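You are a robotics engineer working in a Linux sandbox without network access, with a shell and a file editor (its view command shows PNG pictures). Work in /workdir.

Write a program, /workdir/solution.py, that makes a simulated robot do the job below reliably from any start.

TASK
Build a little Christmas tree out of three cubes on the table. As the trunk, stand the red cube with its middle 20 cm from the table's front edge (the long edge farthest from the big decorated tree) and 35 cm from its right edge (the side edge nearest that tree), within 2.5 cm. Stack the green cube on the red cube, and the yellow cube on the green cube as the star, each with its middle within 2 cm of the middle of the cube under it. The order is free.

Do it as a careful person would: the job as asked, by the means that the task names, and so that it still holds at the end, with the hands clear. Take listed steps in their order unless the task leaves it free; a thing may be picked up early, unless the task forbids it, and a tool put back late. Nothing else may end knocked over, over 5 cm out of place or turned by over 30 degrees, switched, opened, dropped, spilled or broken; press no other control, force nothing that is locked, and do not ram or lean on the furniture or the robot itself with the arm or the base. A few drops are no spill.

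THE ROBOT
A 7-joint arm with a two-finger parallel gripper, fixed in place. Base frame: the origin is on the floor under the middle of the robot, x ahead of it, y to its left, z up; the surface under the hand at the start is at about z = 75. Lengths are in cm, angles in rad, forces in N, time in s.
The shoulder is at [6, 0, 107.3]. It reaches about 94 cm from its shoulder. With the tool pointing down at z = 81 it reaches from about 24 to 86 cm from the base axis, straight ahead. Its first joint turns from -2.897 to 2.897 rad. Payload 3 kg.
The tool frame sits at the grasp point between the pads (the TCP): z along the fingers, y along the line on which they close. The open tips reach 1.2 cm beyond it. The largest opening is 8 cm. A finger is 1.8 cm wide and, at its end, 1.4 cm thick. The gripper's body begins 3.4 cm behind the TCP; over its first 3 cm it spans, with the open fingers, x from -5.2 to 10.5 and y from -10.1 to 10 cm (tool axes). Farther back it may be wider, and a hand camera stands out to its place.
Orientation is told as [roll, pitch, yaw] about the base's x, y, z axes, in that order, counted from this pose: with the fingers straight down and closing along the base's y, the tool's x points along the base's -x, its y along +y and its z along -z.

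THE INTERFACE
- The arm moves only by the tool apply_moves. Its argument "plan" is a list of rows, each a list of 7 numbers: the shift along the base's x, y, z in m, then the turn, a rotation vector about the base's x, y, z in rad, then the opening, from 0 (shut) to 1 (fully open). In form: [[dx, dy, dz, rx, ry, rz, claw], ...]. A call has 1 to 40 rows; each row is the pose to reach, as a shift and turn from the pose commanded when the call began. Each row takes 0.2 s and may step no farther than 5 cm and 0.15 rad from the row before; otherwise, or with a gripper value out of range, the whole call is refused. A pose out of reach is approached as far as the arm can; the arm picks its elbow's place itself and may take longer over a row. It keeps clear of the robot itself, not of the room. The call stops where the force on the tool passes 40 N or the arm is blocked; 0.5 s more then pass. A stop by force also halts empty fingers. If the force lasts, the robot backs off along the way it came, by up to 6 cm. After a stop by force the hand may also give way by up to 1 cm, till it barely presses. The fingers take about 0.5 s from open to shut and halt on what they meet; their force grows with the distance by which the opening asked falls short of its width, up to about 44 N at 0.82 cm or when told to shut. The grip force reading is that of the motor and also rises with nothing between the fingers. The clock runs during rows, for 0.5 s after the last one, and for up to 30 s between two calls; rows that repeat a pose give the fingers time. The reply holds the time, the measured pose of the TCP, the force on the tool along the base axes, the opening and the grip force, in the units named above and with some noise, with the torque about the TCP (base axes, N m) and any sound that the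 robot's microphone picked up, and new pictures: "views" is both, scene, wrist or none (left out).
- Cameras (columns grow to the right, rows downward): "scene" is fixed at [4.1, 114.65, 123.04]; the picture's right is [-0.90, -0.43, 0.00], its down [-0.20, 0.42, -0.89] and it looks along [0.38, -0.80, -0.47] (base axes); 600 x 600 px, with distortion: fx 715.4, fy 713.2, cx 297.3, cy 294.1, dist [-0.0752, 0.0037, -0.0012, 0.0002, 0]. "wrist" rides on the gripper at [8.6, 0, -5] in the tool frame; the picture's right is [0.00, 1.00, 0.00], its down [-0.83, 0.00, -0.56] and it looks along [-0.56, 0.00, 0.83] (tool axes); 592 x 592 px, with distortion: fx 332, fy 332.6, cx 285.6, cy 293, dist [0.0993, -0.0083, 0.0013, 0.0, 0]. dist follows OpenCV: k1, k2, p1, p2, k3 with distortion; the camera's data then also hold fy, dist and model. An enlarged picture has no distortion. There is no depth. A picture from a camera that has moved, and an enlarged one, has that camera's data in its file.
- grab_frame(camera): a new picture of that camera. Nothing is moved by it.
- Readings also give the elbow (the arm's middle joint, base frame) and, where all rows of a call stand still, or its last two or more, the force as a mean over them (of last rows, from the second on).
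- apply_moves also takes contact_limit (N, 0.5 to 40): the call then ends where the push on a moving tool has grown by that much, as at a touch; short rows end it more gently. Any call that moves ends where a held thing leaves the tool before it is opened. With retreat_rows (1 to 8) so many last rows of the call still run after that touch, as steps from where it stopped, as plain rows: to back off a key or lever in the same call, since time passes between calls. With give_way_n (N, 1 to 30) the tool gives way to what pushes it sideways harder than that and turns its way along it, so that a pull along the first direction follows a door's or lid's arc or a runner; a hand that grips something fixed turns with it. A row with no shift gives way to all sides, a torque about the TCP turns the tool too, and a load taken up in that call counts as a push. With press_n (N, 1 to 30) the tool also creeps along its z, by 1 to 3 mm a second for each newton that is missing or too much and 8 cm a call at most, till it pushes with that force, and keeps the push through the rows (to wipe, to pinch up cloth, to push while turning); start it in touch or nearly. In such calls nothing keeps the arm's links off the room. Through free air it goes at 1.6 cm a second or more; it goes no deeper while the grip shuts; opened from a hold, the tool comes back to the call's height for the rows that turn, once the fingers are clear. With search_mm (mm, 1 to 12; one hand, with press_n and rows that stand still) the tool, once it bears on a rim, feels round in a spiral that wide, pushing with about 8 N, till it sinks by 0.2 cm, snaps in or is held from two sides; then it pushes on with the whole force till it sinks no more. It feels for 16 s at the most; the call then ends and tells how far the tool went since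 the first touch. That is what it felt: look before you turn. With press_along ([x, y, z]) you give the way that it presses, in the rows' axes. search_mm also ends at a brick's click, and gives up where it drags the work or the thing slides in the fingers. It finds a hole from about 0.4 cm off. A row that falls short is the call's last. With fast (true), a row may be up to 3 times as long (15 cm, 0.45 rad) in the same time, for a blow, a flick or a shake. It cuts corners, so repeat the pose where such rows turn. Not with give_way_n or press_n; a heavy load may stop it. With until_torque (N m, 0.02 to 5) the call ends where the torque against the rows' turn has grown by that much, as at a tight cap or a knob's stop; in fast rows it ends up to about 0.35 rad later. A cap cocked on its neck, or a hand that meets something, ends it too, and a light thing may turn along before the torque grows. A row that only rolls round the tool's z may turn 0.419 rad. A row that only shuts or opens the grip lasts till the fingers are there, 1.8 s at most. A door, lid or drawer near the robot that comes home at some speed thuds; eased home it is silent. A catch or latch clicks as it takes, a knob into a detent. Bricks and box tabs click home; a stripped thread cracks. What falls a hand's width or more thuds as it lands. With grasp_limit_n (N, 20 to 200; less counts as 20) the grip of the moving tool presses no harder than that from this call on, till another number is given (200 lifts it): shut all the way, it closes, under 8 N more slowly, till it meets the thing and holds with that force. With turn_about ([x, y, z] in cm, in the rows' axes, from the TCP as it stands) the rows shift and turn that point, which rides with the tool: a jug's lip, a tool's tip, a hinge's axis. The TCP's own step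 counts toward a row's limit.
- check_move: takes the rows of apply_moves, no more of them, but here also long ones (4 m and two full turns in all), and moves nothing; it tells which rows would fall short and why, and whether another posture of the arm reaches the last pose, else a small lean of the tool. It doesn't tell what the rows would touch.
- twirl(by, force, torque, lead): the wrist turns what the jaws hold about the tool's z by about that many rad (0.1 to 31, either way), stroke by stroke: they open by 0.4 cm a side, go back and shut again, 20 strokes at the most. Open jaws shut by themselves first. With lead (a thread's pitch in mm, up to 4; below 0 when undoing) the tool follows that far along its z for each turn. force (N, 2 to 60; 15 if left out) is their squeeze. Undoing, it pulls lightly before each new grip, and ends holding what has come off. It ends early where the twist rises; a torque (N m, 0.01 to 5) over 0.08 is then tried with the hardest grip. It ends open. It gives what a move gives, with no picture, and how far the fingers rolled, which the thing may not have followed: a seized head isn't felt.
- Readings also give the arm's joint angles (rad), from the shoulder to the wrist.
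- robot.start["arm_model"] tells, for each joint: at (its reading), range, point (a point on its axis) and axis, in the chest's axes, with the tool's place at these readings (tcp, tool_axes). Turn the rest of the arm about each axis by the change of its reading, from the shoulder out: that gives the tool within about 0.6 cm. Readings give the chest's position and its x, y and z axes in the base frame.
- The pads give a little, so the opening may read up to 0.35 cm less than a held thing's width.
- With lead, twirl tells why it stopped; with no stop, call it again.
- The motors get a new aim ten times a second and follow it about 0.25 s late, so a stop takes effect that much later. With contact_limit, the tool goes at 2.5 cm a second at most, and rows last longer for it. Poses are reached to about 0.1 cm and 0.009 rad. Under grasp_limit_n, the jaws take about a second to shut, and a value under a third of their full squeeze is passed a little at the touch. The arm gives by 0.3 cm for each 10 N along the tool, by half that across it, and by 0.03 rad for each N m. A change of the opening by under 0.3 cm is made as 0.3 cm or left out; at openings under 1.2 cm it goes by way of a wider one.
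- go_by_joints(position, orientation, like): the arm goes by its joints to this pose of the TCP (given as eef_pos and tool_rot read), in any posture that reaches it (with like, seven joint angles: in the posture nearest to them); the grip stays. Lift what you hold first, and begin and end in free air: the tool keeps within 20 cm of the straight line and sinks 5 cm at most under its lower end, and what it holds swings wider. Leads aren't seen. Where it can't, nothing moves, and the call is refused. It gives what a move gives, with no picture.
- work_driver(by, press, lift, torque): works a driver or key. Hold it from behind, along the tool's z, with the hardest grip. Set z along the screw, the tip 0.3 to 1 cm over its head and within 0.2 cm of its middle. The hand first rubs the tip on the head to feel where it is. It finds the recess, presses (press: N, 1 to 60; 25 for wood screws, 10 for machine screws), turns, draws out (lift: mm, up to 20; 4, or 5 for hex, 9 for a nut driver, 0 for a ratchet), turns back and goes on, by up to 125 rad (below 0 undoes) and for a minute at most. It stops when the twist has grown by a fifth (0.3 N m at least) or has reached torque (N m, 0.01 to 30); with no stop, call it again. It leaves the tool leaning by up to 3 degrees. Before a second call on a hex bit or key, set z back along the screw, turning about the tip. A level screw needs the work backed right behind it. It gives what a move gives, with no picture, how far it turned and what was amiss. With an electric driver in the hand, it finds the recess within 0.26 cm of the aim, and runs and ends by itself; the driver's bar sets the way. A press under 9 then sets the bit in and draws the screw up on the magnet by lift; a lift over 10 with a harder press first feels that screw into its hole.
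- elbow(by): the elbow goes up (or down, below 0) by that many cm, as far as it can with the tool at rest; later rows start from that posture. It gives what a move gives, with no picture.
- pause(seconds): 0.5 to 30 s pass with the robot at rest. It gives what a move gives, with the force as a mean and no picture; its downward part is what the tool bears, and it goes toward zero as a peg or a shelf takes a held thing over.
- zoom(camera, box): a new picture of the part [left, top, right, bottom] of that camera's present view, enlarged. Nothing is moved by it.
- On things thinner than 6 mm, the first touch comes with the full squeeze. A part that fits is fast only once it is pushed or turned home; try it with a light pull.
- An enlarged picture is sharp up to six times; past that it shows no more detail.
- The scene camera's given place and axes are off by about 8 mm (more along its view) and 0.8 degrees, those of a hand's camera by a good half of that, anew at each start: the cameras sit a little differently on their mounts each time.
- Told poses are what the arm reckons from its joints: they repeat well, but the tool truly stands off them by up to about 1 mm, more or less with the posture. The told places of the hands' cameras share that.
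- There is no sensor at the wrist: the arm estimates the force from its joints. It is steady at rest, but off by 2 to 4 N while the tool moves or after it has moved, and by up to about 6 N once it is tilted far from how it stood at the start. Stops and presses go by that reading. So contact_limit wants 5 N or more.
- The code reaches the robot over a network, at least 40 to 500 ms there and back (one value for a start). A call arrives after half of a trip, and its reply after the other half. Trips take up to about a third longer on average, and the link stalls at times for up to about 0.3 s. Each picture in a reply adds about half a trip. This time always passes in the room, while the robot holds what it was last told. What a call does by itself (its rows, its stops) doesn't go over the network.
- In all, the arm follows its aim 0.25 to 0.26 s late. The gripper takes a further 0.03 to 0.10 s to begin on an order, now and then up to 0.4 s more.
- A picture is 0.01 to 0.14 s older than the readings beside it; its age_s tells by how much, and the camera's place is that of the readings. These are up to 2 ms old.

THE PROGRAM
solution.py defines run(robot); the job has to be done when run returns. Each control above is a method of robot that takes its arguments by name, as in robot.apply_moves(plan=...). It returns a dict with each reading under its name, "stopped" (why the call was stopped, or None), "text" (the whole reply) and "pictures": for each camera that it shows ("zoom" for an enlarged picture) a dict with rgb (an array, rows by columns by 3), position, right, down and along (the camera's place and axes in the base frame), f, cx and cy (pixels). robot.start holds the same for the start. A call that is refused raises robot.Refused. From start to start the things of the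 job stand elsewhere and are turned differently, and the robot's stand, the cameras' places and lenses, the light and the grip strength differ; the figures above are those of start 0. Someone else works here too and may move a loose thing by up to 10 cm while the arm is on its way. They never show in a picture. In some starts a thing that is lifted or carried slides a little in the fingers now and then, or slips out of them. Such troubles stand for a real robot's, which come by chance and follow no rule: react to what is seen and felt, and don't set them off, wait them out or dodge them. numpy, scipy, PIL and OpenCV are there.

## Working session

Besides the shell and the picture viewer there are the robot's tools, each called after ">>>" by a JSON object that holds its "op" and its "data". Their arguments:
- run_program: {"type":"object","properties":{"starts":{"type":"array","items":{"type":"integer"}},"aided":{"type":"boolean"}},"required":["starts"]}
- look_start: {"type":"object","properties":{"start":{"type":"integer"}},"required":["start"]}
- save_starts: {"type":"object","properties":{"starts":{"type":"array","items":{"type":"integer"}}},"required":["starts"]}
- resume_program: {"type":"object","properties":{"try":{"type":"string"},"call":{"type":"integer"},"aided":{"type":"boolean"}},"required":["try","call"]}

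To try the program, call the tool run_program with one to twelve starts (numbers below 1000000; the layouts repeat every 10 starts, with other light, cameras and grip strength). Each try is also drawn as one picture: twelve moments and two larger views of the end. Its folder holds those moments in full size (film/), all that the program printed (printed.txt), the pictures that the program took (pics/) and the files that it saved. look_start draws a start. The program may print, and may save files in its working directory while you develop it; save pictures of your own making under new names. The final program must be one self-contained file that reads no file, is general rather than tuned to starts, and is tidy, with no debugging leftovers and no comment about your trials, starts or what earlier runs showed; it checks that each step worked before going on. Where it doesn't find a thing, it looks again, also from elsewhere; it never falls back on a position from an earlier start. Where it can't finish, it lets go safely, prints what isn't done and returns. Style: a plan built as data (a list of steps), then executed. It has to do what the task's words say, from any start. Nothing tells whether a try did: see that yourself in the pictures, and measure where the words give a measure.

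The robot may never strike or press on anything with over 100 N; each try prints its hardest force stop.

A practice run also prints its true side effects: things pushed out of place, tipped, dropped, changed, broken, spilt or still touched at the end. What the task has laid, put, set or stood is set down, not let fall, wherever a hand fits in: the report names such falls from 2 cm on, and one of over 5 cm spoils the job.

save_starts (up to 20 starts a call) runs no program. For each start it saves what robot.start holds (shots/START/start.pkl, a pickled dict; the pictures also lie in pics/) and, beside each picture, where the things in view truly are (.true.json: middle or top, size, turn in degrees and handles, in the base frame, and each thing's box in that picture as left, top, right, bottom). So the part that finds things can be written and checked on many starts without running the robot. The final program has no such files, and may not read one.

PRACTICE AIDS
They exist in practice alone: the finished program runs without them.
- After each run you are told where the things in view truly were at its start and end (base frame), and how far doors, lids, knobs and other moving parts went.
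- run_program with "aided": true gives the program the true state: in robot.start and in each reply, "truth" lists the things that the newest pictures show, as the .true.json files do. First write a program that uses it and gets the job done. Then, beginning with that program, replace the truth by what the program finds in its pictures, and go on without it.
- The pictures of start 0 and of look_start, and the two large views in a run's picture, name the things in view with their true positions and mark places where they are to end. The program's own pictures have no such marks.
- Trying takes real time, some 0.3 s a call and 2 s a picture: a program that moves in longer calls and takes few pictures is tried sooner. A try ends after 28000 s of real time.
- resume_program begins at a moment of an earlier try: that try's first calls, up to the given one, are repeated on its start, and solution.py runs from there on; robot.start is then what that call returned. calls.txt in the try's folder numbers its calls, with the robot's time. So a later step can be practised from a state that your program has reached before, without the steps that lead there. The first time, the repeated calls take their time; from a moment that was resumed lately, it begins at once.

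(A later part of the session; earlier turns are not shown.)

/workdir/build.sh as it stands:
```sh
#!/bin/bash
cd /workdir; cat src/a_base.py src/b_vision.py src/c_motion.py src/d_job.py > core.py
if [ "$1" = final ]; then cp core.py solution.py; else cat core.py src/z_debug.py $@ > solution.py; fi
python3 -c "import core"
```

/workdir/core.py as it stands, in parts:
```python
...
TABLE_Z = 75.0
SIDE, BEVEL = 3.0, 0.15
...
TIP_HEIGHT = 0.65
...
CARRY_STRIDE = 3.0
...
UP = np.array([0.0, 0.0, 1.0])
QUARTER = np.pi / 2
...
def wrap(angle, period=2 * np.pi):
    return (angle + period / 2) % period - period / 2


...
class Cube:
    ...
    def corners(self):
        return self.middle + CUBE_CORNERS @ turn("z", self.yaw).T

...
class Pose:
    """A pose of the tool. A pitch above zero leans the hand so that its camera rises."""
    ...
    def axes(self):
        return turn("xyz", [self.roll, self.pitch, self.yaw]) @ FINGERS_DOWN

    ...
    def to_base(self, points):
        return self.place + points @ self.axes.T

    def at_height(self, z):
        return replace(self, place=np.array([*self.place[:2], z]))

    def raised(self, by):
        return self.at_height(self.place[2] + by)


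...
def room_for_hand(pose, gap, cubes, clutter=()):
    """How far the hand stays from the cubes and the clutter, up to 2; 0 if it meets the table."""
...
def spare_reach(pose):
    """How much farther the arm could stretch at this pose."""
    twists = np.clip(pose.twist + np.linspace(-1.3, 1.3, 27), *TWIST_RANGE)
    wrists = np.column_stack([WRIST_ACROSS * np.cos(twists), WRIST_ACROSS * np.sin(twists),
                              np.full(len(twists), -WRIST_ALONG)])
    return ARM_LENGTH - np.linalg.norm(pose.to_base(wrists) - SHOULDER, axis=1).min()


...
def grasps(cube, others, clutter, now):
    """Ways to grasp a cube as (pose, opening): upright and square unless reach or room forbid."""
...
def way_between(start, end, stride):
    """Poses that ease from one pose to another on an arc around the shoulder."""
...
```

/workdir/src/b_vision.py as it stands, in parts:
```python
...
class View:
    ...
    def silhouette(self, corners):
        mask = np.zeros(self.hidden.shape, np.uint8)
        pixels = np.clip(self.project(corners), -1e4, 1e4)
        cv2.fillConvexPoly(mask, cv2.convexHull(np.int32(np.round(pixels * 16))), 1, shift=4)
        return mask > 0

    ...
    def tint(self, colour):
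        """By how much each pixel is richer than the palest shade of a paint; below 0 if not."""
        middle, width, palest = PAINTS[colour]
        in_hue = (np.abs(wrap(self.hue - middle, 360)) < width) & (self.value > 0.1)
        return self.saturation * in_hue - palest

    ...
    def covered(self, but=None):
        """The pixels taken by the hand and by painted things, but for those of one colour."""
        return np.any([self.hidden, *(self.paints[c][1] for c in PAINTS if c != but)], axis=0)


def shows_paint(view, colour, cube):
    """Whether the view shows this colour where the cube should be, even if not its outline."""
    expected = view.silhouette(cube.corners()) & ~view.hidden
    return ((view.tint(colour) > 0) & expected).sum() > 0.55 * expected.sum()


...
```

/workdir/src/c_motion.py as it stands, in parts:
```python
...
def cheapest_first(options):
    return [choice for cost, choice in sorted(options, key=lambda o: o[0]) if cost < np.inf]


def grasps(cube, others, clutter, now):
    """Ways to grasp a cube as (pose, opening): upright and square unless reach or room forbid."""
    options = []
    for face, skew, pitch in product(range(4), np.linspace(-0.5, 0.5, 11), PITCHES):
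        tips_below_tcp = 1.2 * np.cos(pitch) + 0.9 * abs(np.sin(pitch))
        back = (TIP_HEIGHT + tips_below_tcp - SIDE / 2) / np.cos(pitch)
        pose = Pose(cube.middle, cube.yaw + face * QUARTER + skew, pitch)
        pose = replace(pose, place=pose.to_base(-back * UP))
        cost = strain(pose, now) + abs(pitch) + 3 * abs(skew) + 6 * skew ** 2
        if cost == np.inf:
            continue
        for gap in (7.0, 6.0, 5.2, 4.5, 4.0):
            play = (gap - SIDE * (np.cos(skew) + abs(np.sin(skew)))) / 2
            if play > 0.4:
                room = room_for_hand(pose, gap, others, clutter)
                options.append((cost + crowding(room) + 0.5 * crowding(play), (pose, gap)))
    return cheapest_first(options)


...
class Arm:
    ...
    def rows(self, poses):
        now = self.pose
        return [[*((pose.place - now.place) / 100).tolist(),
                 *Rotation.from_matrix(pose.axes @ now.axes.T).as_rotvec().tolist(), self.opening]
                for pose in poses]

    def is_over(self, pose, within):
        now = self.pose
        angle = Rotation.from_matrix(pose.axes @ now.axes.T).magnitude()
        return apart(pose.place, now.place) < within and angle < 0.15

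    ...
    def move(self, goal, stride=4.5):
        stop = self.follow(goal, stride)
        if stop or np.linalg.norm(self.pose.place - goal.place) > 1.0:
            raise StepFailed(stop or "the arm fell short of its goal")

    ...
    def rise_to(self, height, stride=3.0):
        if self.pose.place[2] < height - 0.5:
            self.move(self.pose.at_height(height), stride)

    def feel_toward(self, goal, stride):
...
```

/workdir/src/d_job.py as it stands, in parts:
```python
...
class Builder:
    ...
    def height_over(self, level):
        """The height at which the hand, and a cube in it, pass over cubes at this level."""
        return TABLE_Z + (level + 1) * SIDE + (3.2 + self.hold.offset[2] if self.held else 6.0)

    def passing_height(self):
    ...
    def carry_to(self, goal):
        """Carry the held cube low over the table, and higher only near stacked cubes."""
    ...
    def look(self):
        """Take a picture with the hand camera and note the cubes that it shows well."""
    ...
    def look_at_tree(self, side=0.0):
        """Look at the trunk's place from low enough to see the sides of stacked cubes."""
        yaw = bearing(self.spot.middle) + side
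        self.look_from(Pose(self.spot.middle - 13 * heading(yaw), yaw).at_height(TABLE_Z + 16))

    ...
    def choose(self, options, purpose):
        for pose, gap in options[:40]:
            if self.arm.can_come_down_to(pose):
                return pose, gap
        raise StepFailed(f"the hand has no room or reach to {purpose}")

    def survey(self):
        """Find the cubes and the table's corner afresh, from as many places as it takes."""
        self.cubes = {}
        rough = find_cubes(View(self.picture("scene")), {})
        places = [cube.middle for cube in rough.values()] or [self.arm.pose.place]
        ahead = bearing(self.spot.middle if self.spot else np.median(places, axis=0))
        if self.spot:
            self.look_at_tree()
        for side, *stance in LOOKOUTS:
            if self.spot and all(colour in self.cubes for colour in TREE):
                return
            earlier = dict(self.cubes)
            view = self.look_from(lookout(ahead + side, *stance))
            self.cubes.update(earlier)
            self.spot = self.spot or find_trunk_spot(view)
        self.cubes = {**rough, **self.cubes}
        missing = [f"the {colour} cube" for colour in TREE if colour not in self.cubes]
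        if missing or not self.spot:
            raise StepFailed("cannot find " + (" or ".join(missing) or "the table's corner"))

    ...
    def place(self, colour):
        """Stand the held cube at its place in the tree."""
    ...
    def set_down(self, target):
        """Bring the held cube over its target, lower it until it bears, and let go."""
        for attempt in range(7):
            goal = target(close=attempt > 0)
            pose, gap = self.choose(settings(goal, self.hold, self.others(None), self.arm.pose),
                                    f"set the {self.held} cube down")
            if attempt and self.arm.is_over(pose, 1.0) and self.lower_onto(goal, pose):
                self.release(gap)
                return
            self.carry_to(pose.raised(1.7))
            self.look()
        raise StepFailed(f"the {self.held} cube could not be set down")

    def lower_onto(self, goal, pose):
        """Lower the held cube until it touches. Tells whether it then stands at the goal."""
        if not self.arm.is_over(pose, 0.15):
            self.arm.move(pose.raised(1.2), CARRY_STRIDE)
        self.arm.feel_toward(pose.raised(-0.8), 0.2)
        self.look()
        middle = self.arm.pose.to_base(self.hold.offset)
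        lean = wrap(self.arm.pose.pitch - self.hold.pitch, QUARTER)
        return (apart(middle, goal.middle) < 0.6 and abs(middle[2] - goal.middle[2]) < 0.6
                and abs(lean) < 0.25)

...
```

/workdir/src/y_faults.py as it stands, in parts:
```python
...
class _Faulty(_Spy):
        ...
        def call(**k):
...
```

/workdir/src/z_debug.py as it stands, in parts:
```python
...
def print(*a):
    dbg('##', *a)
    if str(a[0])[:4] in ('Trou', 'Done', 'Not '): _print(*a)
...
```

View /workdir/pics/a.png

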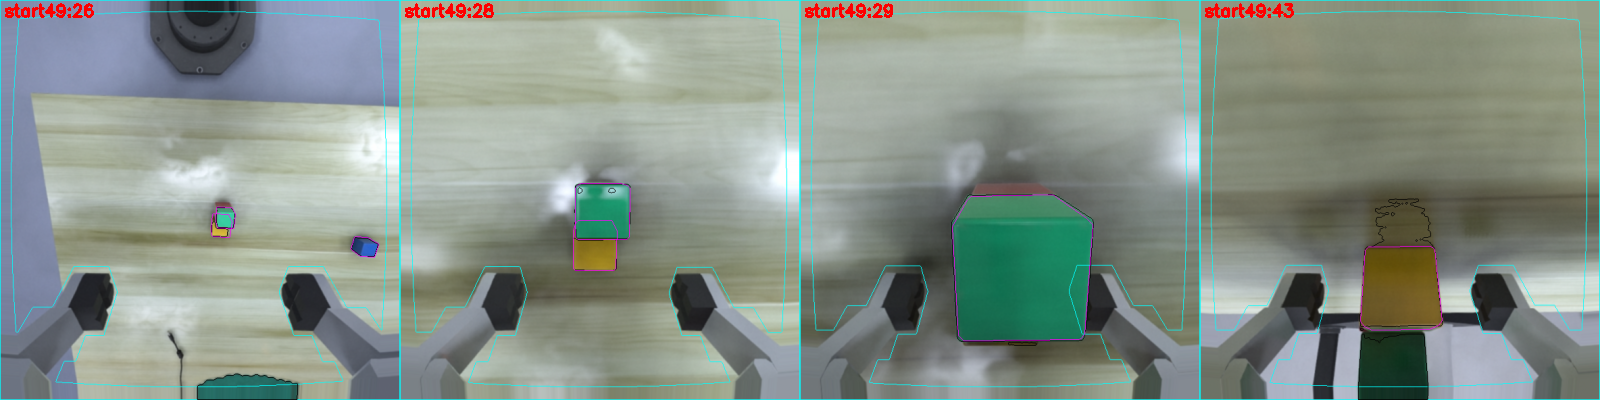

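```bash
cd /workdir && cat > t7.py <<'E'
from core import *
np.set_printoptions(precision=2,suppress=True)
now=Pose(np.array([41.13, 32.55, 99.06]),0.737,0.45)
red=Cube(np.array([32.03,82.75,76.5]),np.radians(26)); blue=Cube(np.array([26.01,80.09,76.5]),np.radians(-45))
G=grasps(red,[blue],(),now)
for p,g in G: print(p.place, f"tw {p.twist:.2f} pitch {p.pitch:.1f} skew {wrap(p.yaw-red.yaw,QUARTER):.1f} gap {g} spare {spare_reach(p):.2f} room {room_for_hand(p,g,[blue]):.2f}")
p=G[0][0]
way=way_between(now,p.raised(4),4.5)[::-3][::-1]+[p]
print(np.array([Rotation.from_matrix(q.axes@now.axes.T).as_rotvec() for q in way]))
print('table: face, skew, pitch -> spare/room')
for face in range(4):
  for skew in (-.4,-.2,0,.2,.4):
    o=[]
    for pitch in np.linspace(-.6,1.1,18):
        tb=1.2*np.cos(pitch)+.9*abs(np.sin(pitch)); back=(TIP_HEIGHT+tb-1.5)/np.cos(pitch)
        pose=Pose(red.middle,red.yaw+face*QUARTER+skew,pitch); pose=replace(pose,place=pose.to_base(-back*UP))
        if spare_reach(pose)>-1: o.append(f"{pitch:.1f}:{spare_reach(pose):.1f}/{room_for_hand(pose,5.2,[blue]):.1f}")
    print(f"tw {pose.twist:.2f} sk {skew}",*o)
E
python3 t7.py; grep -h "chose grasp the red" runs/*_start*1/dbg.txt
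```

```text
[31.78 82.51 77.13] tw 2.63 pitch 0.5 skew 0.3 gap 7.0 spare 0.23 room 0.68
[31.78 82.51 77.13] tw 2.63 pitch 0.5 skew 0.3 gap 6.0 spare 0.23 room 0.68
[31.78 82.51 77.13] tw 2.63 pitch 0.5 skew 0.3 gap 5.2 spare 0.23 room 0.68
[31.8  82.49 77.13] tw 2.73 pitch 0.5 skew 0.4 gap 7.0 spare 0.55 room 0.68
[31.8  82.49 77.13] tw 2.73 pitch 0.5 skew 0.4 gap 6.0 spare 0.55 room 0.68
[31.8  82.49 77.13] tw 2.73 pitch 0.5 skew 0.4 gap 5.2 spare 0.55 room 0.68
[31.83 82.47 77.13] tw 2.83 pitch 0.5 skew 0.5 gap 7.0 spare 0.82 room 0.78
[31.83 82.47 77.13] tw 2.83 pitch 0.5 skew 0.5 gap 6.0 spare 0.82 room 0.78
[31.83 82.47 77.13] tw 2.83 pitch 0.5 skew 0.5 gap 5.2 spare 0.82 room 0.78
[31.77 82.39 77.15] tw 2.83 pitch 0.6 skew 0.5 gap 7.0 spare 1.73 room 0.43
[31.77 82.39 77.15] tw 2.83 pitch 0.6 skew 0.5 gap 6.0 spare 1.73 room 0.43
[31.77 82.39 77.15] tw 2.83 pitch 0.6 skew 0.5 gap 5.2 spare 1.73 room 0.43
[31.71 82.31 77.15] tw 2.83 pitch 0.7 skew 0.5 gap 7.0 spare 2.41 room 0.36
[31.71 82.31 77.15] tw 2.83 pitch 0.7 skew 0.5 gap 6.0 spare 2.41 room 0.36
[31.71 82.31 77.15] tw 2.83 pitch 0.7 skew 0.5 gap 5.2 spare 2.41 room 0.36
[[-0.    0.    0.18]
 [-0.01  0.    0.39]
 [-0.01  0.01  0.66]
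 [-0.02  0.01  1.  ]
 [-0.02  0.    1.38]
 [-0.03 -0.    1.78]
 [-0.04 -0.01  2.16]
 [-0.05 -0.02  2.5 ]
 [-0.05 -0.03  2.77]
 [-0.06 -0.04  2.98]
 [ 0.06  0.05 -3.12]
 [ 0.06  0.05 -3.12]]
table: face, skew, pitch -> spare/room
tw -1.20 sk -0.4
tw -1.00 sk -0.2
tw -0.80 sk 0 -0.6:-0.5/0.0
tw -0.61 sk 0.2 -0.6:0.7/0.0 -0.5:-0.2/1.5
tw -0.41 sk 0.4 -0.6:1.5/0.0 -0.5:0.6/1.3 -0.4:-0.6/1.7
tw 0.35 sk -0.4 -0.6:1.6/0.0 -0.5:0.7/-0.0 -0.4:-0.4/0.1
tw 0.55 sk -0.2 -0.6:0.9/0.0 -0.5:0.0/-0.2
tw 0.75 sk 0 -0.6:-0.2/0.0 -0.5:-0.9/0.1
tw 0.95 sk 0.2
tw 1.15 sk 0.4
tw 1.92 sk -0.4
tw 2.12 sk -0.2
tw 2.32 sk 0 0.6:-0.5/0.0 0.7:0.1/-0.7 0.8:0.5/-0.9 0.9:0.8/-1.0 1.0:1.0/0.0 1.1:1.1/0.0
tw 2.52 sk 0.2 0.5:-0.2/0.7 0.6:0.7/0.0 0.7:1.3/-0.4 0.8:1.9/-0.9 0.9:2.3/-1.0 1.0:2.5/0.0 1.1:2.7/0.0
tw 2.72 sk 0.4 0.4:-0.6/1.3 0.5:0.6/0.7 0.6:1.5/0.0 0.7:2.2/-0.2 0.8:2.7/-0.3 0.9:3.0/-0.4 1.0:3.2/0.0 1.1:3.2/0.0
tw 3.50 sk -0.4 0.4:-0.4/0.1 0.5:0.7/-0.0 0.6:1.6/-0.2 0.7:2.2/-0.3 0.8:2.5/-0.5 0.9:2.6/-0.7 1.0:2.3/0.0 1.1:1.8/0.0
tw 3.71 sk -0.2 0.5:-0.4/-0.2 0.6:0.3/-0.1 0.7:0.7/-0.2 0.8:1.0/-0.1 0.9:0.9/-0.2 1.0:0.6/0.0 1.1:0.1/0.0
tw 3.91 sk 0
tw -2.17 sk 0.2 0.8:-0.8/0.7 0.9:-0.6/0.7 1.0:-0.5/0.0 1.1:-0.5/0.0
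tw -1.97 sk 0.4
 chose grasp the red cube [31.94 82.11 77.13] twist 2.40 pitch 0.80 gap 7.0 spare 1.2 room 2.00 skew 0.00
 chose grasp the red cube [31.91 82.37 77.13] twist 2.57 pitch 0.50 gap 7.0 spare 0.1 room 0.68 skew 0.20
 chose grasp the red cube [31.92 82.37 77.13] twist 2.67 pitch 0.50 gap 7.0 spare 0.5 room 0.68 skew 0.30
 chose grasp the red cube [31.41 82.11 77.1 ] twist 2.33 pitch 0.90 gap 7.0 spare 1.1 room 2.00 skew 0.00
 chose grasp the red cube [31.81 82.29 77.13] twist 2.56 pitch 0.50 gap 7.0 spare 0.2 room 0.68 skew 0.20
 chose grasp the red cube [31.8  82.26 77.13] twist 2.56 pitch 0.50 gap 7.0 spare 0.2 room 0.68 skew 0.20
 chose grasp the red cube [31.61 82.22 77.1 ] twist 2.33 pitch 0.90 gap 7.0 spare 1.0 room 2.00 skew 0.00
 chose grasp the red cube [31.46 82.25 77.13] twist 2.36 pitch 0.80 gap 7.0 spare 1.0 room 2.00 skew 0.00
 chose grasp the red cube [31.78 82.31 77.13] twist 2.56 pitch 0.50 gap 7.0 spare 0.2 room 0.68 skew 0.20
 chose grasp the red cube [31.76 82.3  77.13] twist 2.56 pitch 0.50 gap 7.0 spare 0.2 room 0.68 skew 0.20
 chose grasp the red cube [31.28 82.63 77.1 ] twist 2.35 pitch 0.90 gap 7.0 spare 0.9 room 2.00 skew 0.00
 chose grasp the red cube [31.41 82.31 77.13] twist 2.36 pitch 0.80 gap 7.0 spare 0.9 room 2.00 skew 0.00
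 chose grasp the red cube [31.76 82.38 77.13] twist 2.66 pitch 0.50 gap 7.0 spare 0.5 room 0.68 skew 0.30
 chose grasp the red cube [31.73 82.38 77.13] twist 2.56 pitch 0.50 gap 7.0 spare 0.1 room 0.68 skew 0.20
 chose grasp the red cube [31.9  81.82 77.13] twist 2.38 pitch 0.80 gap 7.0 spare 1.4 room 2.00 skew 0.00
 chose grasp the red cube [31.69 82.27 77.13] twist 2.57 pitch 0.50 gap 7.0 spare 0.3 room 0.68 skew 0.20
 chose grasp the red cube [31.68 82.21 77.13] twist 2.56 pitch 0.50 gap 7.0 spare 0.3 room 0.68 skew 0.20
 chose grasp the red cube [31.66 82.33 77.13] twist 2.56 pitch 0.50 gap 7.0 spare 0.2 room 0.68 skew 0.20
 chose grasp the red cube [31.84 82.35 77.13] twist 2.56 pitch 0.50 gap 7.0 spare 0.1 room 0.68 skew 0.20
 chose grasp the red cube [31.91 82.41 77.13] twist 2.67 pitch 0.50 gap 7.0 spare 0.4 room 0.68 skew 0.10
 chose grasp the red cube [32.08 82.37 77.13] twist 2.67 pitch 0.50 gap 7.0 spare 0.4 room 0.68 skew 0.10
```

```bash
cd /workdir && python3 - <<'E'
def sub(p,a,b):
    s=open(p).read(); assert s.count(a)==1,(p,a); open(p,'w').write(s.replace(a,b))
sub('src/c_motion.py','''        now = self.pose
        return [[*((pose.place - now.place) / 100).tolist(),
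                 *Rotation.from_matrix(pose.axes @ now.axes.T).as_rotvec().tolist(), self.opening]
                for pose in poses]
''','''        """The poses as rows of a call. Their turn may grow beyond half a circle."""
        now, rows, last = self.pose, [], np.zeros(3)
        for pose in poses:
            spin = Rotation.from_matrix(pose.axes @ now.axes.T).as_rotvec()
            if np.linalg.norm(spin - last) > np.pi:
                spin *= 1 - 2 * np.pi / np.linalg.norm(spin)
            rows.append([*((pose.place - now.place) / 100).tolist(), *spin.tolist(), self.opening])
            last = spin
        return rows
''')
sub('src/c_motion.py','''        if self.pose.place[2] < height - 0.5:
            self.move(self.pose.at_height(height), stride)
''','''        """Go straight up. An arm that bore on something needs a second go to get there."""
        for go in (self.follow, self.move):
            if self.pose.place[2] < height - 0.5:
                go(self.pose.at_height(height), stride)
''')
sub('src/c_motion.py','''def grasps(cube, others, clutter, now):
    """Ways to grasp a cube as (pose, opening): upright and square unless reach or room forbid."""
    options = []
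''','''def grasps(cube, others, clutter, now):
    """Ways to grasp a cube as (pose, opening): deep ones first, then with the fingertips."""
    for drawn_back in (0.0, 0.6):
        yield from grasps_at_depth(cube, others, clutter, now, drawn_back)


def grasps_at_depth(cube, others, clutter, now, drawn_back):
    """The best grasps of one depth: upright and square unless reach or room forbid."""
    options = []
''')
sub('src/c_motion.py','''- SIDE / 2) / np.cos(pitch)
''','''- SIDE / 2) / np.cos(pitch) + drawn_back
''')
sub('src/c_motion.py','''    return [choice for cost, choice in sorted(options, key=lambda o: o[0]) if cost < np.inf]
''','''    return [choice for cost, choice in sorted(options, key=lambda o: o[0])[:30] if cost < np.inf]
''')
sub('src/d_job.py','in options[:40]:','in options:')
sub('src/b_vision.py','''    """Whether the view shows this colour where the cube should be, even if not its outline."""
    expected = view.silhouette(cube.corners()) & ~view.hidden
    return ((view.tint(colour) > 0) & expected).sum() > 0.55 * expected.sum()
''','''    """Whether the view shows this colour where the cube should be and nothing hides it."""
    expected = view.silhouette(cube.corners()) & ~view.hidden
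    agreeing = (view.tint(colour) > 0) | view.covered(but=colour)
    return (agreeing & expected).sum() > 0.55 * expected.sum()
''')
sub('src/d_job.py','''        return TABLE_Z + (level + 1) * SIDE + (3.2 + self.hold.offset[2] if self.held else 6.0)
''','''        margin = 3.2 - (self.arm.pose.axes @ self.hold.offset)[2] if self.held else 6.0
        return TABLE_Z + (level + 1) * SIDE + margin
''')
sub('src/d_job.py','''            self.carry_to(pose.raised(1.7))
''','''            self.carry_to(pose.at_height(self.height_over(max(goal.level - 1, 0))))
''')
sub('src/d_job.py','''        if not self.arm.is_over(pose, 0.15):
            self.arm.move(pose.raised(1.2), CARRY_STRIDE)
''','''        self.arm.move(pose.raised(1.4), CARRY_STRIDE)
''')
sub('src/d_job.py','''        if self.spot:
            self.look_at_tree()
''','''        if self.spot:
            self.look()
            self.look_at_tree()
''')
E
cat > f2.py <<'E'
FAULTS = {
 0: [('drop','yellow','carry',0.5),('drop','yellow','carry',0.5),('drop','yellow','carry',0.62)],
 1: [('shove','red','red',('red',0.8,1.2),0.0), ('drop','green','lift',0.9)],
 2: [('shove','red','yellow',('red',3.3,0.6),0.0), ('shove','green','yellow',('spot',3.5,-1.0),0.3)],
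 3: [('shove','yellow','green',('spot',-6,-5),0.5)],
 4: [('shove','yellow','green',('spot',0.9,0.9,1),0.4)],
 5: [('drop','red','carry',0.25),('slide','green',0.0,0.9,0.18),('slide','yellow',0.3,0.6,0.7)],
 6: [('shove','green','red',('spot',-7,-7),0.6)],
 7: [('belief','red',-8,-6),('belief','green',-9,-4),('belief','yellow',-7,-7),('drop','green','carry',0.3)],
 8: [('shove','red','green',('spot',1.0,0.5),0.3)],
 9: [('shove','green','green',('green',6,7),0.5),('shove','yellow','yellow',('yellow',5,8),0.5),('drop','red','lower',0.0),('drop','green','lower',0.0)],
}
E
./build.sh src/y_faults.py f2.py && python3 -c "import solution"
```

```text
(no output)
```

>>> {"op": "run_program", "data": {"starts": [50,51,52,53,54,55,56,57,58,59,41], "aided": true}}

```text
start 50: the program ran to its end; ended at 167 s after 116 calls; force stops 0; side effects: none; picture: runs/013_start50/film.png
truly, at the start (base frame, cm): cube middle [29.2, 75.6, 76.5], turned -64.0 degrees; table front edge top [7.1, 63.6, 75.0], turned -45.0 degrees; cube middle [59.8, 48.5, 76.5], turned -167.0 degrees; cube middle [47.9, 56.1, 76.5], turned -58.0 degrees; cube middle [22.3, 73.8, 76.5], turned -45.0 degrees
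truly, at the end (base frame, cm): cube middle [38.1, 42.9, 76.5], turned -46.0 degrees; table front edge top [7.1, 63.6, 75.0], turned -45.0 degrees; cube middle [38.1, 42.8, 79.5], turned -137.0 degrees; cube middle [38.3, 43.1, 82.5], turned -46.0 degrees; cube middle [22.3, 73.8, 76.5], turned -45.0 degrees
truly, parts that move: read key slides from 0 (shut) to 2 (open) mm: -0 at the start, -0 to -0 on the way, -0 at the end
FAULT ('drop', 'yellow', 'carry', 0.5)
FAULT ('drop', 'yellow', 'carry', 0.5)
Trouble: the yellow cube has left the fingers
FAULT ('drop', 'yellow', 'carry', 0.62)
Trouble: the yellow cube has left the fingers
Done: the red, green and yellow cubes stand stacked at the trunk's place.

start 51: the program ran to its end; ended at 210 s after 119 calls; force stops 0; side effects: none; picture: runs/013_start51/film.png
truly, at the start (base frame, cm): cube middle [32.1, 82.6, 76.5], turned -62.0 degrees; table front edge top [3.5, 67.2, 75.0], turned -45.0 degrees; cube middle [62.7, 56.8, 76.5], turned -21.0 degrees; cube middle [47.0, 70.1, 76.5], turned 125.0 degrees
truly, at the end (base frame, cm): cube middle [34.3, 46.3, 76.5], turned -46.0 degrees; table front edge top [3.5, 67.2, 75.0], turned -45.0 degrees; cube middle [34.3, 46.3, 79.5], turned -47.0 degrees; cube middle [34.3, 46.2, 82.5], turned 133.0 degrees
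truly, parts that move: turntable plate turns from 0 (shut) to 360 (open) degrees: 0 at the start, 0 to 0 on the way, 0 at the end
FAULT ('shove', 'red', 'red', ('red', 0.8, 1.2), 0.0)
FAULT ('drop', 'green', 'lift', 0.9)
Trouble: the green cube has left the fingers
Done: the red, green and yellow cubes stand stacked at the trunk's place.

start 52: the program ran to its end; ended at 145 s after 108 calls; force stops 0; side effects: none; picture: runs/013_start52/film.png
truly, at the start (base frame, cm): cube middle [41.9, 69.1, 76.5], turned 44.0 degrees; table front edge top [10.6, 67.2, 75.0], turned -45.0 degrees; cube middle [61.4, 56.0, 76.5], turned -81.0 degrees; cube middle [53.5, 58.9, 76.5], turned -41.0 degrees; cube middle [22.8, 80.4, 76.5], turned -45.0 degrees
truly, at the end (base frame, cm): cube middle [41.4, 46.4, 76.5], turned 45.0 degrees; table front edge top [10.6, 67.2, 75.0], turned -45.0 degrees; cube middle [41.4, 46.5, 79.5], turned -46.0 degrees; cube middle [41.4, 46.6, 82.5], turned 44.0 degrees
truly, parts that move: read key slides from 0 (shut) to 2 (open) mm: -0 at the start, -0 to -0 on the way, -0 at the end
FAULT ('shove', 'red', 'yellow', ('red', 3.3, 0.6), 0.0)
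Trouble: the arm fell short of its goal
Done: the red, green and yellow cubes stand stacked at the trunk's place.

start 53: the program ran to its end; ended at 240 s after 144 calls; force stops 0; side effects: none; picture: runs/013_start53/film.png
truly, at the start (base frame, cm): cube middle [33.4, 69.5, 76.5], turned 123.0 degrees; table front edge top [7.1, 63.6, 75.0], turned -45.0 degrees; cube middle [59.0, 50.2, 76.5], turned 68.0 degrees; cube middle [47.7, 58.9, 76.5], turned -17.0 degrees
truly, at the end (base frame, cm): cube middle [38.0, 43.1, 76.5], turned 135.0 degrees; cube middle [38.2, 43.2, 79.5], turned 44.0 degrees; cube middle [38.2, 43.3, 82.5], turned -47.0 degrees
FAULT ('shove', 'yellow', 'green', ('spot', -6, -5), 0.5)
Trouble: what the yellow cube should stand on is not in place
Done: the red, green and yellow cubes stand stacked at the trunk's place.

start 54: the program ran to its end; ended at 205 s after 145 calls; force stops 0; side effects: none; picture: runs/013_start54/film.png
truly, at the start (base frame, cm): cube middle [38.1, 67.4, 76.5], turned -68.0 degrees; table front edge top [14.1, 63.6, 75.0], turned -45.0 degrees; cube middle [65.7, 45.7, 76.5], turned -21.0 degrees; cube middle [58.0, 50.1, 76.5], turned -22.0 degrees; cube middle [29.2, 68.8, 76.5], turned -45.0 degrees
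truly, at the end (base frame, cm): cube middle [45.1, 42.7, 76.5], turned -45.0 degrees; cube middle [45.3, 42.8, 79.5], turned -45.0 degrees; cube middle [45.2, 42.8, 82.5], turned -45.0 degrees; cube middle [29.2, 68.8, 76.5], turned -45.0 degrees
truly, parts that move: read key slides from 0 (shut) to 2 (open) mm: -0 at the start, -0 to -0 on the way, -0 at the end
FAULT ('shove', 'yellow', 'green', ('spot', 0.9, 0.9, 1), 0.4)
Trouble: what the yellow cube should stand on is not in place
Done: the red, green and yellow cubes stand stacked at the trunk's place.

start 55: the program ran to its end; ended at 138 s after 101 calls; force stops 0; side effects: none; picture: runs/013_start55/film.png
truly, at the start (base frame, cm): cube middle [37.5, 78.6, 76.5], turned -33.0 degrees; table front edge top [10.6, 67.2, 75.0], turned -45.0 degrees; cube middle [61.4, 61.1, 76.5], turned 80.0 degrees; cube middle [48.8, 68.2, 76.5], turned 27.0 degrees
truly, at the end (base frame, cm): cube middle [41.7, 46.5, 76.5], turned -45.0 degrees; table front edge top [10.6, 67.2, 75.0], turned -45.0 degrees; cube middle [41.7, 46.6, 79.5], turned 45.0 degrees; cube middle [42.0, 46.9, 82.5], turned 45.0 degrees; cube middle [31.2, 77.9, 76.5], turned -45.0 degrees
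truly, parts that move: read key slides from 0 (shut) to 2 (open) mm: -0 at the start, -0 to -0 on the way, -0 at the end
FAULT ('drop', 'red', 'carry', 0.25)
Trouble: the red cube has left the fingers
FAULT ('slide', 'green', 0.0, 0.9, 0.18)
FAULT ('slide', 'yellow', 0.3, 0.6, 0.7)
Done: the red, green and yellow cubes stand stacked at the trunk's place.

start 56: the program ran to its end; ended at 198 s after 142 calls; force stops 0; side effects: none; picture: runs/013_start56/film.png
truly, at the start (base frame, cm): cube middle [36.3, 69.4, 76.5], turned -147.0 degrees; table front edge top [10.6, 67.2, 75.0], turned -45.0 degrees; cube middle [58.6, 53.4, 76.5], turned 72.0 degrees; cube middle [43.1, 62.6, 76.5], turned -23.0 degrees
truly, at the end (base frame, cm): cube middle [41.5, 46.4, 76.5], turned -135.0 degrees; table front edge top [10.6, 67.2, 75.0], turned -45.0 degrees; cube middle [41.5, 46.5, 79.5], turned 46.0 degrees; cube middle [41.6, 46.5, 82.5], turned -43.0 degrees; cube middle [25.0, 71.6, 76.5], turned -45.0 degrees
FAULT ('shove', 'green', 'red', ('spot', -7, -7), 0.6)
Trouble: what the green cube should stand on is not in place
Done: the red, green and yellow cubes stand stacked at the trunk's place.

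start 57: the program ran to its end; ended at 150 s after 102 calls; force stops 0; side effects: none; picture: runs/013_start57/film.png
truly, at the start (base frame, cm): cube middle [46.5, 59.6, 76.5], turned -152.0 degrees; table front edge top [17.7, 46.0, 75.0], turned -45.0 degrees; cube middle [75.9, 36.5, 76.5], turned 112.0 degrees; cube middle [59.2, 48.0, 76.5], turned -15.0 degrees; cube middle [39.2, 57.6, 76.5], turned -45.0 degrees
truly, at the end (base frame, cm): cube middle [48.4, 25.3, 76.5], turned -135.0 degrees; table front edge top [17.7, 46.0, 75.0], turned -45.0 degrees; cube middle [48.4, 25.2, 79.5], turned 136.0 degrees; cube middle [48.5, 25.2, 82.5], turned -44.0 degrees; cube middle [39.2, 57.6, 76.5], turned -45.0 degrees
FAULT ('belief', 'red', -8, -6)
FAULT ('belief', 'green', -9, -4)
FAULT ('drop', 'green', 'carry', 0.3)
Trouble: the green cube has left the fingers
FAULT ('belief', 'yellow', -7, -7)
Done: the red, green and yellow cubes stand stacked at the trunk's place.

start 58: the program ran to its end; ended at 254 s after 138 calls; force stops 0; side effects: none; picture: runs/013_start58/film.png
truly, at the start (base frame, cm): cube middle [43.3, 73.3, 76.5], turned -32.0 degrees; table front edge top [10.6, 67.2, 75.0], turned -45.0 degrees; cube middle [65.1, 56.6, 76.5], turned -160.0 degrees; cube middle [59.8, 58.4, 76.5], turned -51.0 degrees
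truly, at the end (base frame, cm): cube middle [41.3, 46.3, 76.5], turned -45.0 degrees; table front edge top [10.6, 67.2, 75.0], turned -45.0 degrees; cube middle [41.3, 46.3, 79.5], turned -135.0 degrees; cube middle [41.3, 46.3, 82.5], turned -46.0 degrees; cube middle [30.6, 77.3, 76.5], turned -45.0 degrees
FAULT ('shove', 'red', 'green', ('spot', 1.0, 0.5), 0.3)
Trouble: the hand has no room or reach to set the red cube down
Done: the red, green and yellow cubes stand stacked at the trunk's place.

start 59: the program ran to its end; ended at 240 s after 140 calls; force stops 0; side effects: none; picture: runs/013_start59/film.png
truly, at the start (base frame, cm): cube middle [37.5, 69.1, 76.5], turned -38.0 degrees; cube middle [62.0, 49.0, 76.5], turned -21.0 degrees; cube middle [55.9, 51.1, 76.5], turned -130.0 degrees
truly, at the end (base frame, cm): cube middle [41.1, 46.5, 76.5], turned -45.0 degrees; cube middle [41.0, 46.8, 79.5], turned -136.0 degrees; cube middle [41.2, 47.0, 82.5], turned -136.0 degrees; cube middle [25.5, 72.1, 76.5], turned -45.0 degrees
FAULT ('drop', 'red', 'lower', 0.0)
FAULT ('shove', 'green', 'green', ('green', 6, 7), 0.5)
FAULT ('drop', 'green', 'lower', 0.0)
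FAULT ('shove', 'yellow', 'yellow', ('yellow', 5, 8), 0.5)
Done: the red, green and yellow cubes stand stacked at the trunk's place.

start 41: the program ran to its end; ended at 199 s after 116 calls; force stops 0; side effects: none; picture: runs/013_start41/film.png
truly, at the start (base frame, cm): cube middle [32.1, 82.6, 76.5], turned -62.0 degrees; table front edge top [3.5, 67.2, 75.0], turned -45.0 degrees; cube middle [62.7, 56.8, 76.5], turned -21.0 degrees; cube middle [47.0, 70.1, 76.5], turned 125.0 degrees
truly, at the end (base frame, cm): cube middle [34.1, 46.7, 76.5], turned -45.0 degrees; table front edge top [3.5, 67.2, 75.0], turned -45.0 degrees; cube middle [34.1, 46.7, 79.5], turned -45.0 degrees; cube middle [34.1, 46.8, 82.5], turned 135.0 degrees
truly, parts that move: read key slides from 0 (shut) to 2 (open) mm: -0 at the start, -0 to -0 on the way, -0 at the end; turntable key slides from 0 (shut) to 2 (open) mm: -0 at the start, -0 to -0 on the way, -0 at the end; turntable plate turns from 0 (shut) to 360 (open) degrees: 0 at the start, 0 to 0 on the way, 0 at the end
FAULT ('shove', 'red', 'red', ('red', 0.8, 1.2), 0.0)
FAULT ('drop', 'green', 'lift', 0.9)
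Trouble: the green cube has left the fingers
Done: the red, green and yellow cubes stand stacked at the trunk's place.
```

```bash
cd /workdir && grep -n -B22 -A6 "fell short of its" runs/013_start52/dbg.txt | cut -c1-260; echo ======; awk '/FAULT .*slide.*green/{f=1} f' runs/013_start55/dbg.txt | cut -c1-260 | head -64
```

```text
11-!! FAULT ('shove', 'red', 'yellow', ('red', 3.3, 0.6), 0.0)
12- chose grasp the yellow cube [53.42 58.55 76.85] twist -0.03 pitch 0.00 gap 6.0 spare 4.6 room 1.57 skew 0.00
13-   mv 12  t 11.2 [53.42, 58.54, 83.87] [0.002, 0.002, 0.852] F [0.3, -0.8, -1.1] gap 6.01 0.0
14- look 2 red [41.99 69.25 76.5 ] 45 err[0.09 0.15 0.  ] 1d; green [61.38 55.92 76.5 ] 10 err[-0.02 -0.08  0.  ] 1d; yellow [53.53 58.94 76.5 ] -41 err[0.03 0.04 0.  ] -0d
15- chose grasp the yellow cube [53.53 58.94 76.85] twist 1.53 pitch 0.00 gap 7.0 spare 4.2 room 2.00 skew 0.00
16-   mv 18  t 16.9 [53.56, 58.96, 83.84] [0.003, -0.004, 2.421] F [-1.0, -0.3, -1.2] gap 6.98 0.1
17- look 3 red [42.09 69.09 76.5 ] 44 err[ 0.19 -0.01  0.  ] -0d; green [61.45 55.97 76.5 ] 9 err[ 0.05 -0.03  0.  ] -0d; yellow [53.54 58.91 76.5 ] -40 err[0.04 0.01 0.  ] 1d
18- chose grasp the yellow cube [53.54 58.91 76.85] twist 1.54 pitch 0.00 gap 7.0 spare 4.2 room 2.00 skew 0.00
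19-   mv 2  t 19.6 [53.46, 58.84, 81.85] [-0.003, 0.0, 2.438] F [0.2, -0.2, -0.7] gap 6.98 0.0
20-   mv 13 T t 22.8 [53.6, 58.96, 76.86] [-0.005, 0.002, 2.438] F [0.5, -0.6, 0.5] gap 6.98 0.0
21- look 4 yellow [53.66 58.81 76.5 ] -38 err[ 0.16 -0.09  0.  ] 3d
22-   mv 4  t 24.9 [53.61, 58.98, 76.87] [0.004, -0.004, 2.438] F [-0.7, 0.0, 2.0] gap 2.95 44.7
23-   mv 4  t 26.2 [53.6, 58.96, 81.53] [0.004, -0.004, 2.438] F [-1.2, -0.7, -1.2] gap 2.95 44.9
24- look 5 red [38.98 71.91 76.5 ] 41 err[-2.92  2.81  0.  ] -3d; green [61.43 55.98 76.5 ] 9 err[ 0.03 -0.02  0.  ] -0d HOLD [0.05 0.   0.29] -0.00 err[ 0.04 -0.07  0.04] tilt0
25- chose set the yellow cube down [42.21 72.49 76.78] twist 2.36 pitch 0.10 gap 5.0 spare 0.2 room 1.38 
26-   mv 12  t 30.1 [42.19, 72.5, 81.51] [-0.002, 0.098, -2.821] F [-1.0, -0.6, 0.0] gap 2.95 45.3
27- look 6 red [41.87 69.12 76.5 ] 42 err[-0.03  0.02  0.  ] -2d HOLD [0.15 0.   0.21] -0.00 err[0.15 0.05 0.11] tilt6
28- chose set the yellow cube down [42.27 72.34 76.7 ] twist 3.54 pitch 0.10 gap 5.0 spare 0.6 room 1.76 
29-   mv 14  t 34.2 [42.3, 72.34, 81.43] [0.0, 0.101, -1.639] F [-0.9, 0.1, -0.3] gap 2.95 45.1
30- look 7  HOLD [0.18 0.   0.27] -0.00 err[0.01 0.14 0.08] tilt6
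31- chose set the yellow cube down [42.27 72.31 76.75] twist 3.54 pitch 0.10 gap 5.0 spare 0.7 room 1.74 
32-   mv 3  t 36.0 [42.32, 72.59, 79.88] [0.0, 0.1, -1.643] F [-1.2, 1.5, 25.3] gap 2.95 45.4
33:## Trouble: the arm fell short of its goal
34-## free hand
35- chose set the yellow cube down [41.2  58.28 76.77] twist 2.89 pitch -0.00 gap 5.0 spare 11.6 room 2.00 
36-   mv 2  t 37.1 [42.33, 72.31, 79.94] [0.0, 0.094, -1.642] F [1.1, 1.7, 2.4] gap 2.95 44.8
37-   mv 2  t 38.0 [42.26, 72.25, 81.17] [-0.002, 0.093, -1.642] F [-0.4, -0.3, -1.2] gap 2.95 45.5
38-   mv 9  t 40.4 [41.23, 58.25, 81.45] [0.002, -0.002, -2.358] F [0.1, 0.6, -0.9] gap 2.95 44.5
39- look 8 red [41.97 69.06 76.5 ] 44 err[ 0.07 -0.04  0.  ] -0d HOLD [0.14 0.   0.22] -0.00 err[0.13 0.05 0.13] tilt0
======
!! FAULT ('slide', 'green', 0.0, 0.9, 0.18)
   mv 3  t 72.3 [61.38, 60.88, 82.98] [0.002, -0.121, 1.391] F [1.1, 0.4, 3.0] gap 6.96 0.1
   mv 13 T t 75.8 [61.37, 60.69, 77.93] [0.002, -0.122, 1.391] F [0.4, -1.4, 1.1] gap 6.96 0.0
 look 16 green [61.52 61.29 76.5 ] -11 err[0.12 0.19 0.  ] -1d
   mv 4  t 78.1 [61.37, 60.69, 77.93] [0.002, -0.122, 1.391] F [0.4, -1.5, 1.3] gap 2.93 32.8
   mv 2  t 79.1 [61.44, 60.82, 79.9] [-0.005, -0.12, 1.384] F [0.9, -0.4, 0.0] gap 2.93 32.9
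   mv 3  t 80.4 [61.52, 61.17, 80.03] [-0.002, -0.297, 1.393] F [0.2, -0.6, 0.8] gap 2.93 33.1
   mv 2  t 81.3 [61.51, 61.14, 81.77] [-0.002, -0.295, 1.393] F [0.6, 0.7, 0.7] gap 2.93 32.5
 look 17 yellow [48.72 68.46 76.5 ] 29 err[-0.08  0.26  0.  ] 2d HOLD [-0.4   0.    1.49] -0.10 err[0.16 0.14 0.06] tilt10
## place green
 chose set the green cube down [41.51 46.23 80.94] twist -0.12 pitch -0.10 gap 5.0 spare 23.8 room 1.94 
   mv 2  t 83.5 [61.53, 61.18, 82.55] [-0.002, -0.295, 1.393] F [1.1, 0.2, -0.6] gap 2.93 32.9
   mv 13  t 86.7 [41.51, 46.17, 82.5] [0.002, -0.101, 0.798] F [-0.2, -0.4, -0.1] gap 2.93 33.2
 look 18 red [41.74 46.53 76.5 ] -45 err[0.04 0.03 0.  ] 0d HOLD [-0.19  0.    1.31] -0.10 err[0.03 0.   0.11] tilt1
 chose set the green cube down [41.51 46.3  80.79] twist -0.13 pitch -0.10 gap 5.0 spare 23.7 room 1.81 
   mv 2  t 89.0 [41.53, 46.26, 82.19] [0.002, -0.101, 0.789] F [-0.2, -0.1, 1.3] gap 2.93 33.2
   mv 17 T t 92.1 [41.57, 46.37, 80.93] [0.002, -0.101, 0.789] F [-0.9, -0.8, 1.2] gap 2.93 33.2 stopped in row 12: the force on the tool changed by as much as was asked; the commanded pose now lies on the row's line, as far along as the tool got
 look 19 red [41.75 46.56 76.5 ] 45 err[0.05 0.06 0.  ] -0d HOLD [-0.15  0.    1.31] -0.10 err[ 0.07 -0.03  0.14] tilt1
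   mv 4  t 94.4 [41.56, 46.37, 80.93] [-0.004, -0.094, 0.789] F [0.1, -0.6, 0.2] gap 5.02 0.0
   mv 6  t 96.2 [41.5, 46.38, 86.92] [-0.004, -0.094, 0.789] F [1.5, 0.9, -0.6] gap 5.02 0.1
## inspect green
   mv 6  t 98.0 [33.7, 36.04, 91.04] [0.002, -0.002, 0.911] F [2.3, 0.1, -0.5] gap 8.0 0.1
 look 20 red [41.81 46.54 76.5 ] -44 err[0.11 0.04 0.  ] 1d; yellow [49.16 68.33 76.5 ] 29 err[0.36 0.13 0.  ] 2d; green [41.94 46.72 79.5 ] -43 err[0.24 0.12 0.  ] 2d
## pick yellow
 chose grasp the yellow cube [49.07 68.28 77.  ] twist -0.51 pitch -0.20 gap 7.0 spare 2.3 room 2.00 skew 0.00
   mv 13  t 102.6 [49.1, 68.29, 86.96] [0.002, -0.201, 0.501] F [-0.3, -0.7, 2.1] gap 6.99 0.1
   mv 2  t 103.6 [49.08, 68.31, 84.07] [0.002, -0.201, 0.501] F [0.1, -0.8, 1.2] gap 6.99 0.0
 look 21 yellow [48.88 68.21 76.5 ] 26 err[0.08 0.01 0.  ] -1d
 chose grasp the yellow cube [48.79 68.17 77.  ] twist -0.55 pitch -0.20 gap 7.0 spare 2.5 room 2.00 skew 0.00
!! FAULT ('slide', 'yellow', 0.3, 0.6, 0.7)
   mv 9  t 106.0 [48.92, 68.07, 83.61] [0.0, 0.003, 0.487] F [0.4, -2.4, 0.9] gap 6.99 0.0 out of reach, approached as far as the arm can: row 4 (row 4: the arm is stretched; short by 0.3 cm and 0.14 rad)
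   mv 15 T t 107.0 [48.81, 68.0, 83.5] [-0.002, 0.016, 0.487] F [-0.6, -1.5, 1.4] gap 6.99 0.1 out of reach, approached as far as the arm can: row 2 (row 2: the arm is stretched; short by 0.5 cm and 0.035 rad)
   mv 3  t 108.2 [48.76, 67.94, 86.94] [-0.002, 0.016, 0.487] F [2.0, -0.5, 0.9] gap 6.99 0.0
   mv 4  t 109.6 [48.84, 68.19, 86.96] [0.0, -0.198, 0.454] F [-0.5, -0.6, 0.9] gap 6.99 0.0
   mv 2  t 110.6 [48.78, 68.17, 84.01] [0.0, -0.198, 0.454] F [2.4, 0.3, 0.8] gap 6.99 0.1
 look 22 yellow [48.93 68.24 76.5 ] 26 err[0.13 0.04 0.  ] -1d
 chose grasp the yellow cube [48.84 68.19 77.  ] twist -0.56 pitch -0.20 gap 7.0 spare 2.4 room 2.00 skew 0.00
   mv 2  t 112.8 [48.84, 68.18, 82.04] [0.002, -0.199, 0.463] F [0.0, -0.2, 1.8] gap 6.99 0.0
   mv 13 T t 116.1 [48.86, 68.16, 77.02] [0.002, -0.199, 0.454] F [-1.1, -2.0, 1.0] gap 6.99 0.2
 look 23 yellow [48.95 68.21 76.5 ] 26 err[0.15 0.01 0.  ] -1d
   mv 4  t 118.3 [48.77, 68.18, 77.04] [-0.002, -0.206, 0.447] F [1.1, -0.6, 0.2] gap 2.96 33.2
   mv 4  t 119.7 [48.81, 68.18, 81.73] [-0.002, -0.206, 0.447] F [-0.6, -1.7, 0.2] gap 2.96 33.1
 look 24  HOLD [-0.04  0.    0.38] -0.21 err[0.12 0.03 0.17] tilt0
## place yellow
 chose set the yellow cube down [41.86 46.63 82.86] twist -0.10 pitch -0.21 gap 5.0 spare 25.4 room 1.12 
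   mv 6  t 122.2 [46.24, 58.61, 81.53] [0.003, -0.204, 0.609] F [-0.3, 0.0, 1.0] gap 2.96 33.5
   mv 3  t 123.4 [46.22, 58.54, 84.57] [0.003, -0.204, 0.609] F [-1.0, -0.6, 1.0] gap 2.96 32.9
   mv 7  t 125.4 [41.92, 46.62, 84.63] [-0.002, -0.206, 0.817] F [2.3, 1.2, -1.1] gap 2.96 33.1
 look 25 red [41.79 46.57 76.5 ] -45 err[0.09 0.07 0.  ] 0d; green [41.88 46.71 79.5 ] 45 err[0.18 0.11 0.  ] -0d HOLD [0.16 0.   0.29] -0.21 err[-0.05 -0.15  0.21] tilt0
 chose set the yellow cube down [41.95 46.78 82.82] twist -0.13 pitch -0.21 gap 5.0 spare 25.2 room 1.10 
   mv 2  t 127.8 [41.92, 46.8, 84.2] [-0.002, -0.206, 0.791] F [1.5, -0.1, 1.5] gap 2.96 32.9
   mv 17 T t 130.8 [42.05, 46.86, 82.96] [-0.004, -0.206, 0.782] F [0.4, -0.4, 2.6] gap 2.96 33.2 stopped in row 12: the force on the tool changed by as much as was asked; the commanded pose now lies on the row's line, as far along as the tool got
 look 26 red [41.79 46.59 76.5 ] 45 err[0.09 0.09 0.  ] -0d; green [41.86 46.69 79.5 ] 45 err[0.06 0.09 0.  ] -0d HOLD [0.21 0.   0.24] -0.21 err[-0.06 -0.15  0.18] tilt0
   mv 4  t 133.6 [41.91, 46.85, 82.94] [-0.004, -0.206, 0.782] F [1.2, -0.1, 0.2] gap 4.96 0.1
   mv 6  t 135.4 [41.91, 46.8, 90.05] [-0.004, -0.206, 0.782] F [0.7, 0.3, 0.0] gap 4.96 0.1
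## inspect yellow
   mv 6  t 137.3 [33.73, 36.09, 90.96] [0.007, -0.005, 0.912] F [0.2, 1.2, -0.1] gap 7.95 0.0
 look 27 red [41.81 46.54 76.5 ] -45 err[0.11 0.04 0.  ] 0d; green [41.78 46.62 79.5 ] -41 err[0.08 0.02 0.  ] 4d; yellow [42.21 47.13 82.5 ] -45 err[0.21 0.23 0.  ] 0d
## Done: the red, green and yellow cubes stand stacked at the trunk's place.
mount [-0.25 -0.17 -0.11] cpu 22.904845972
```

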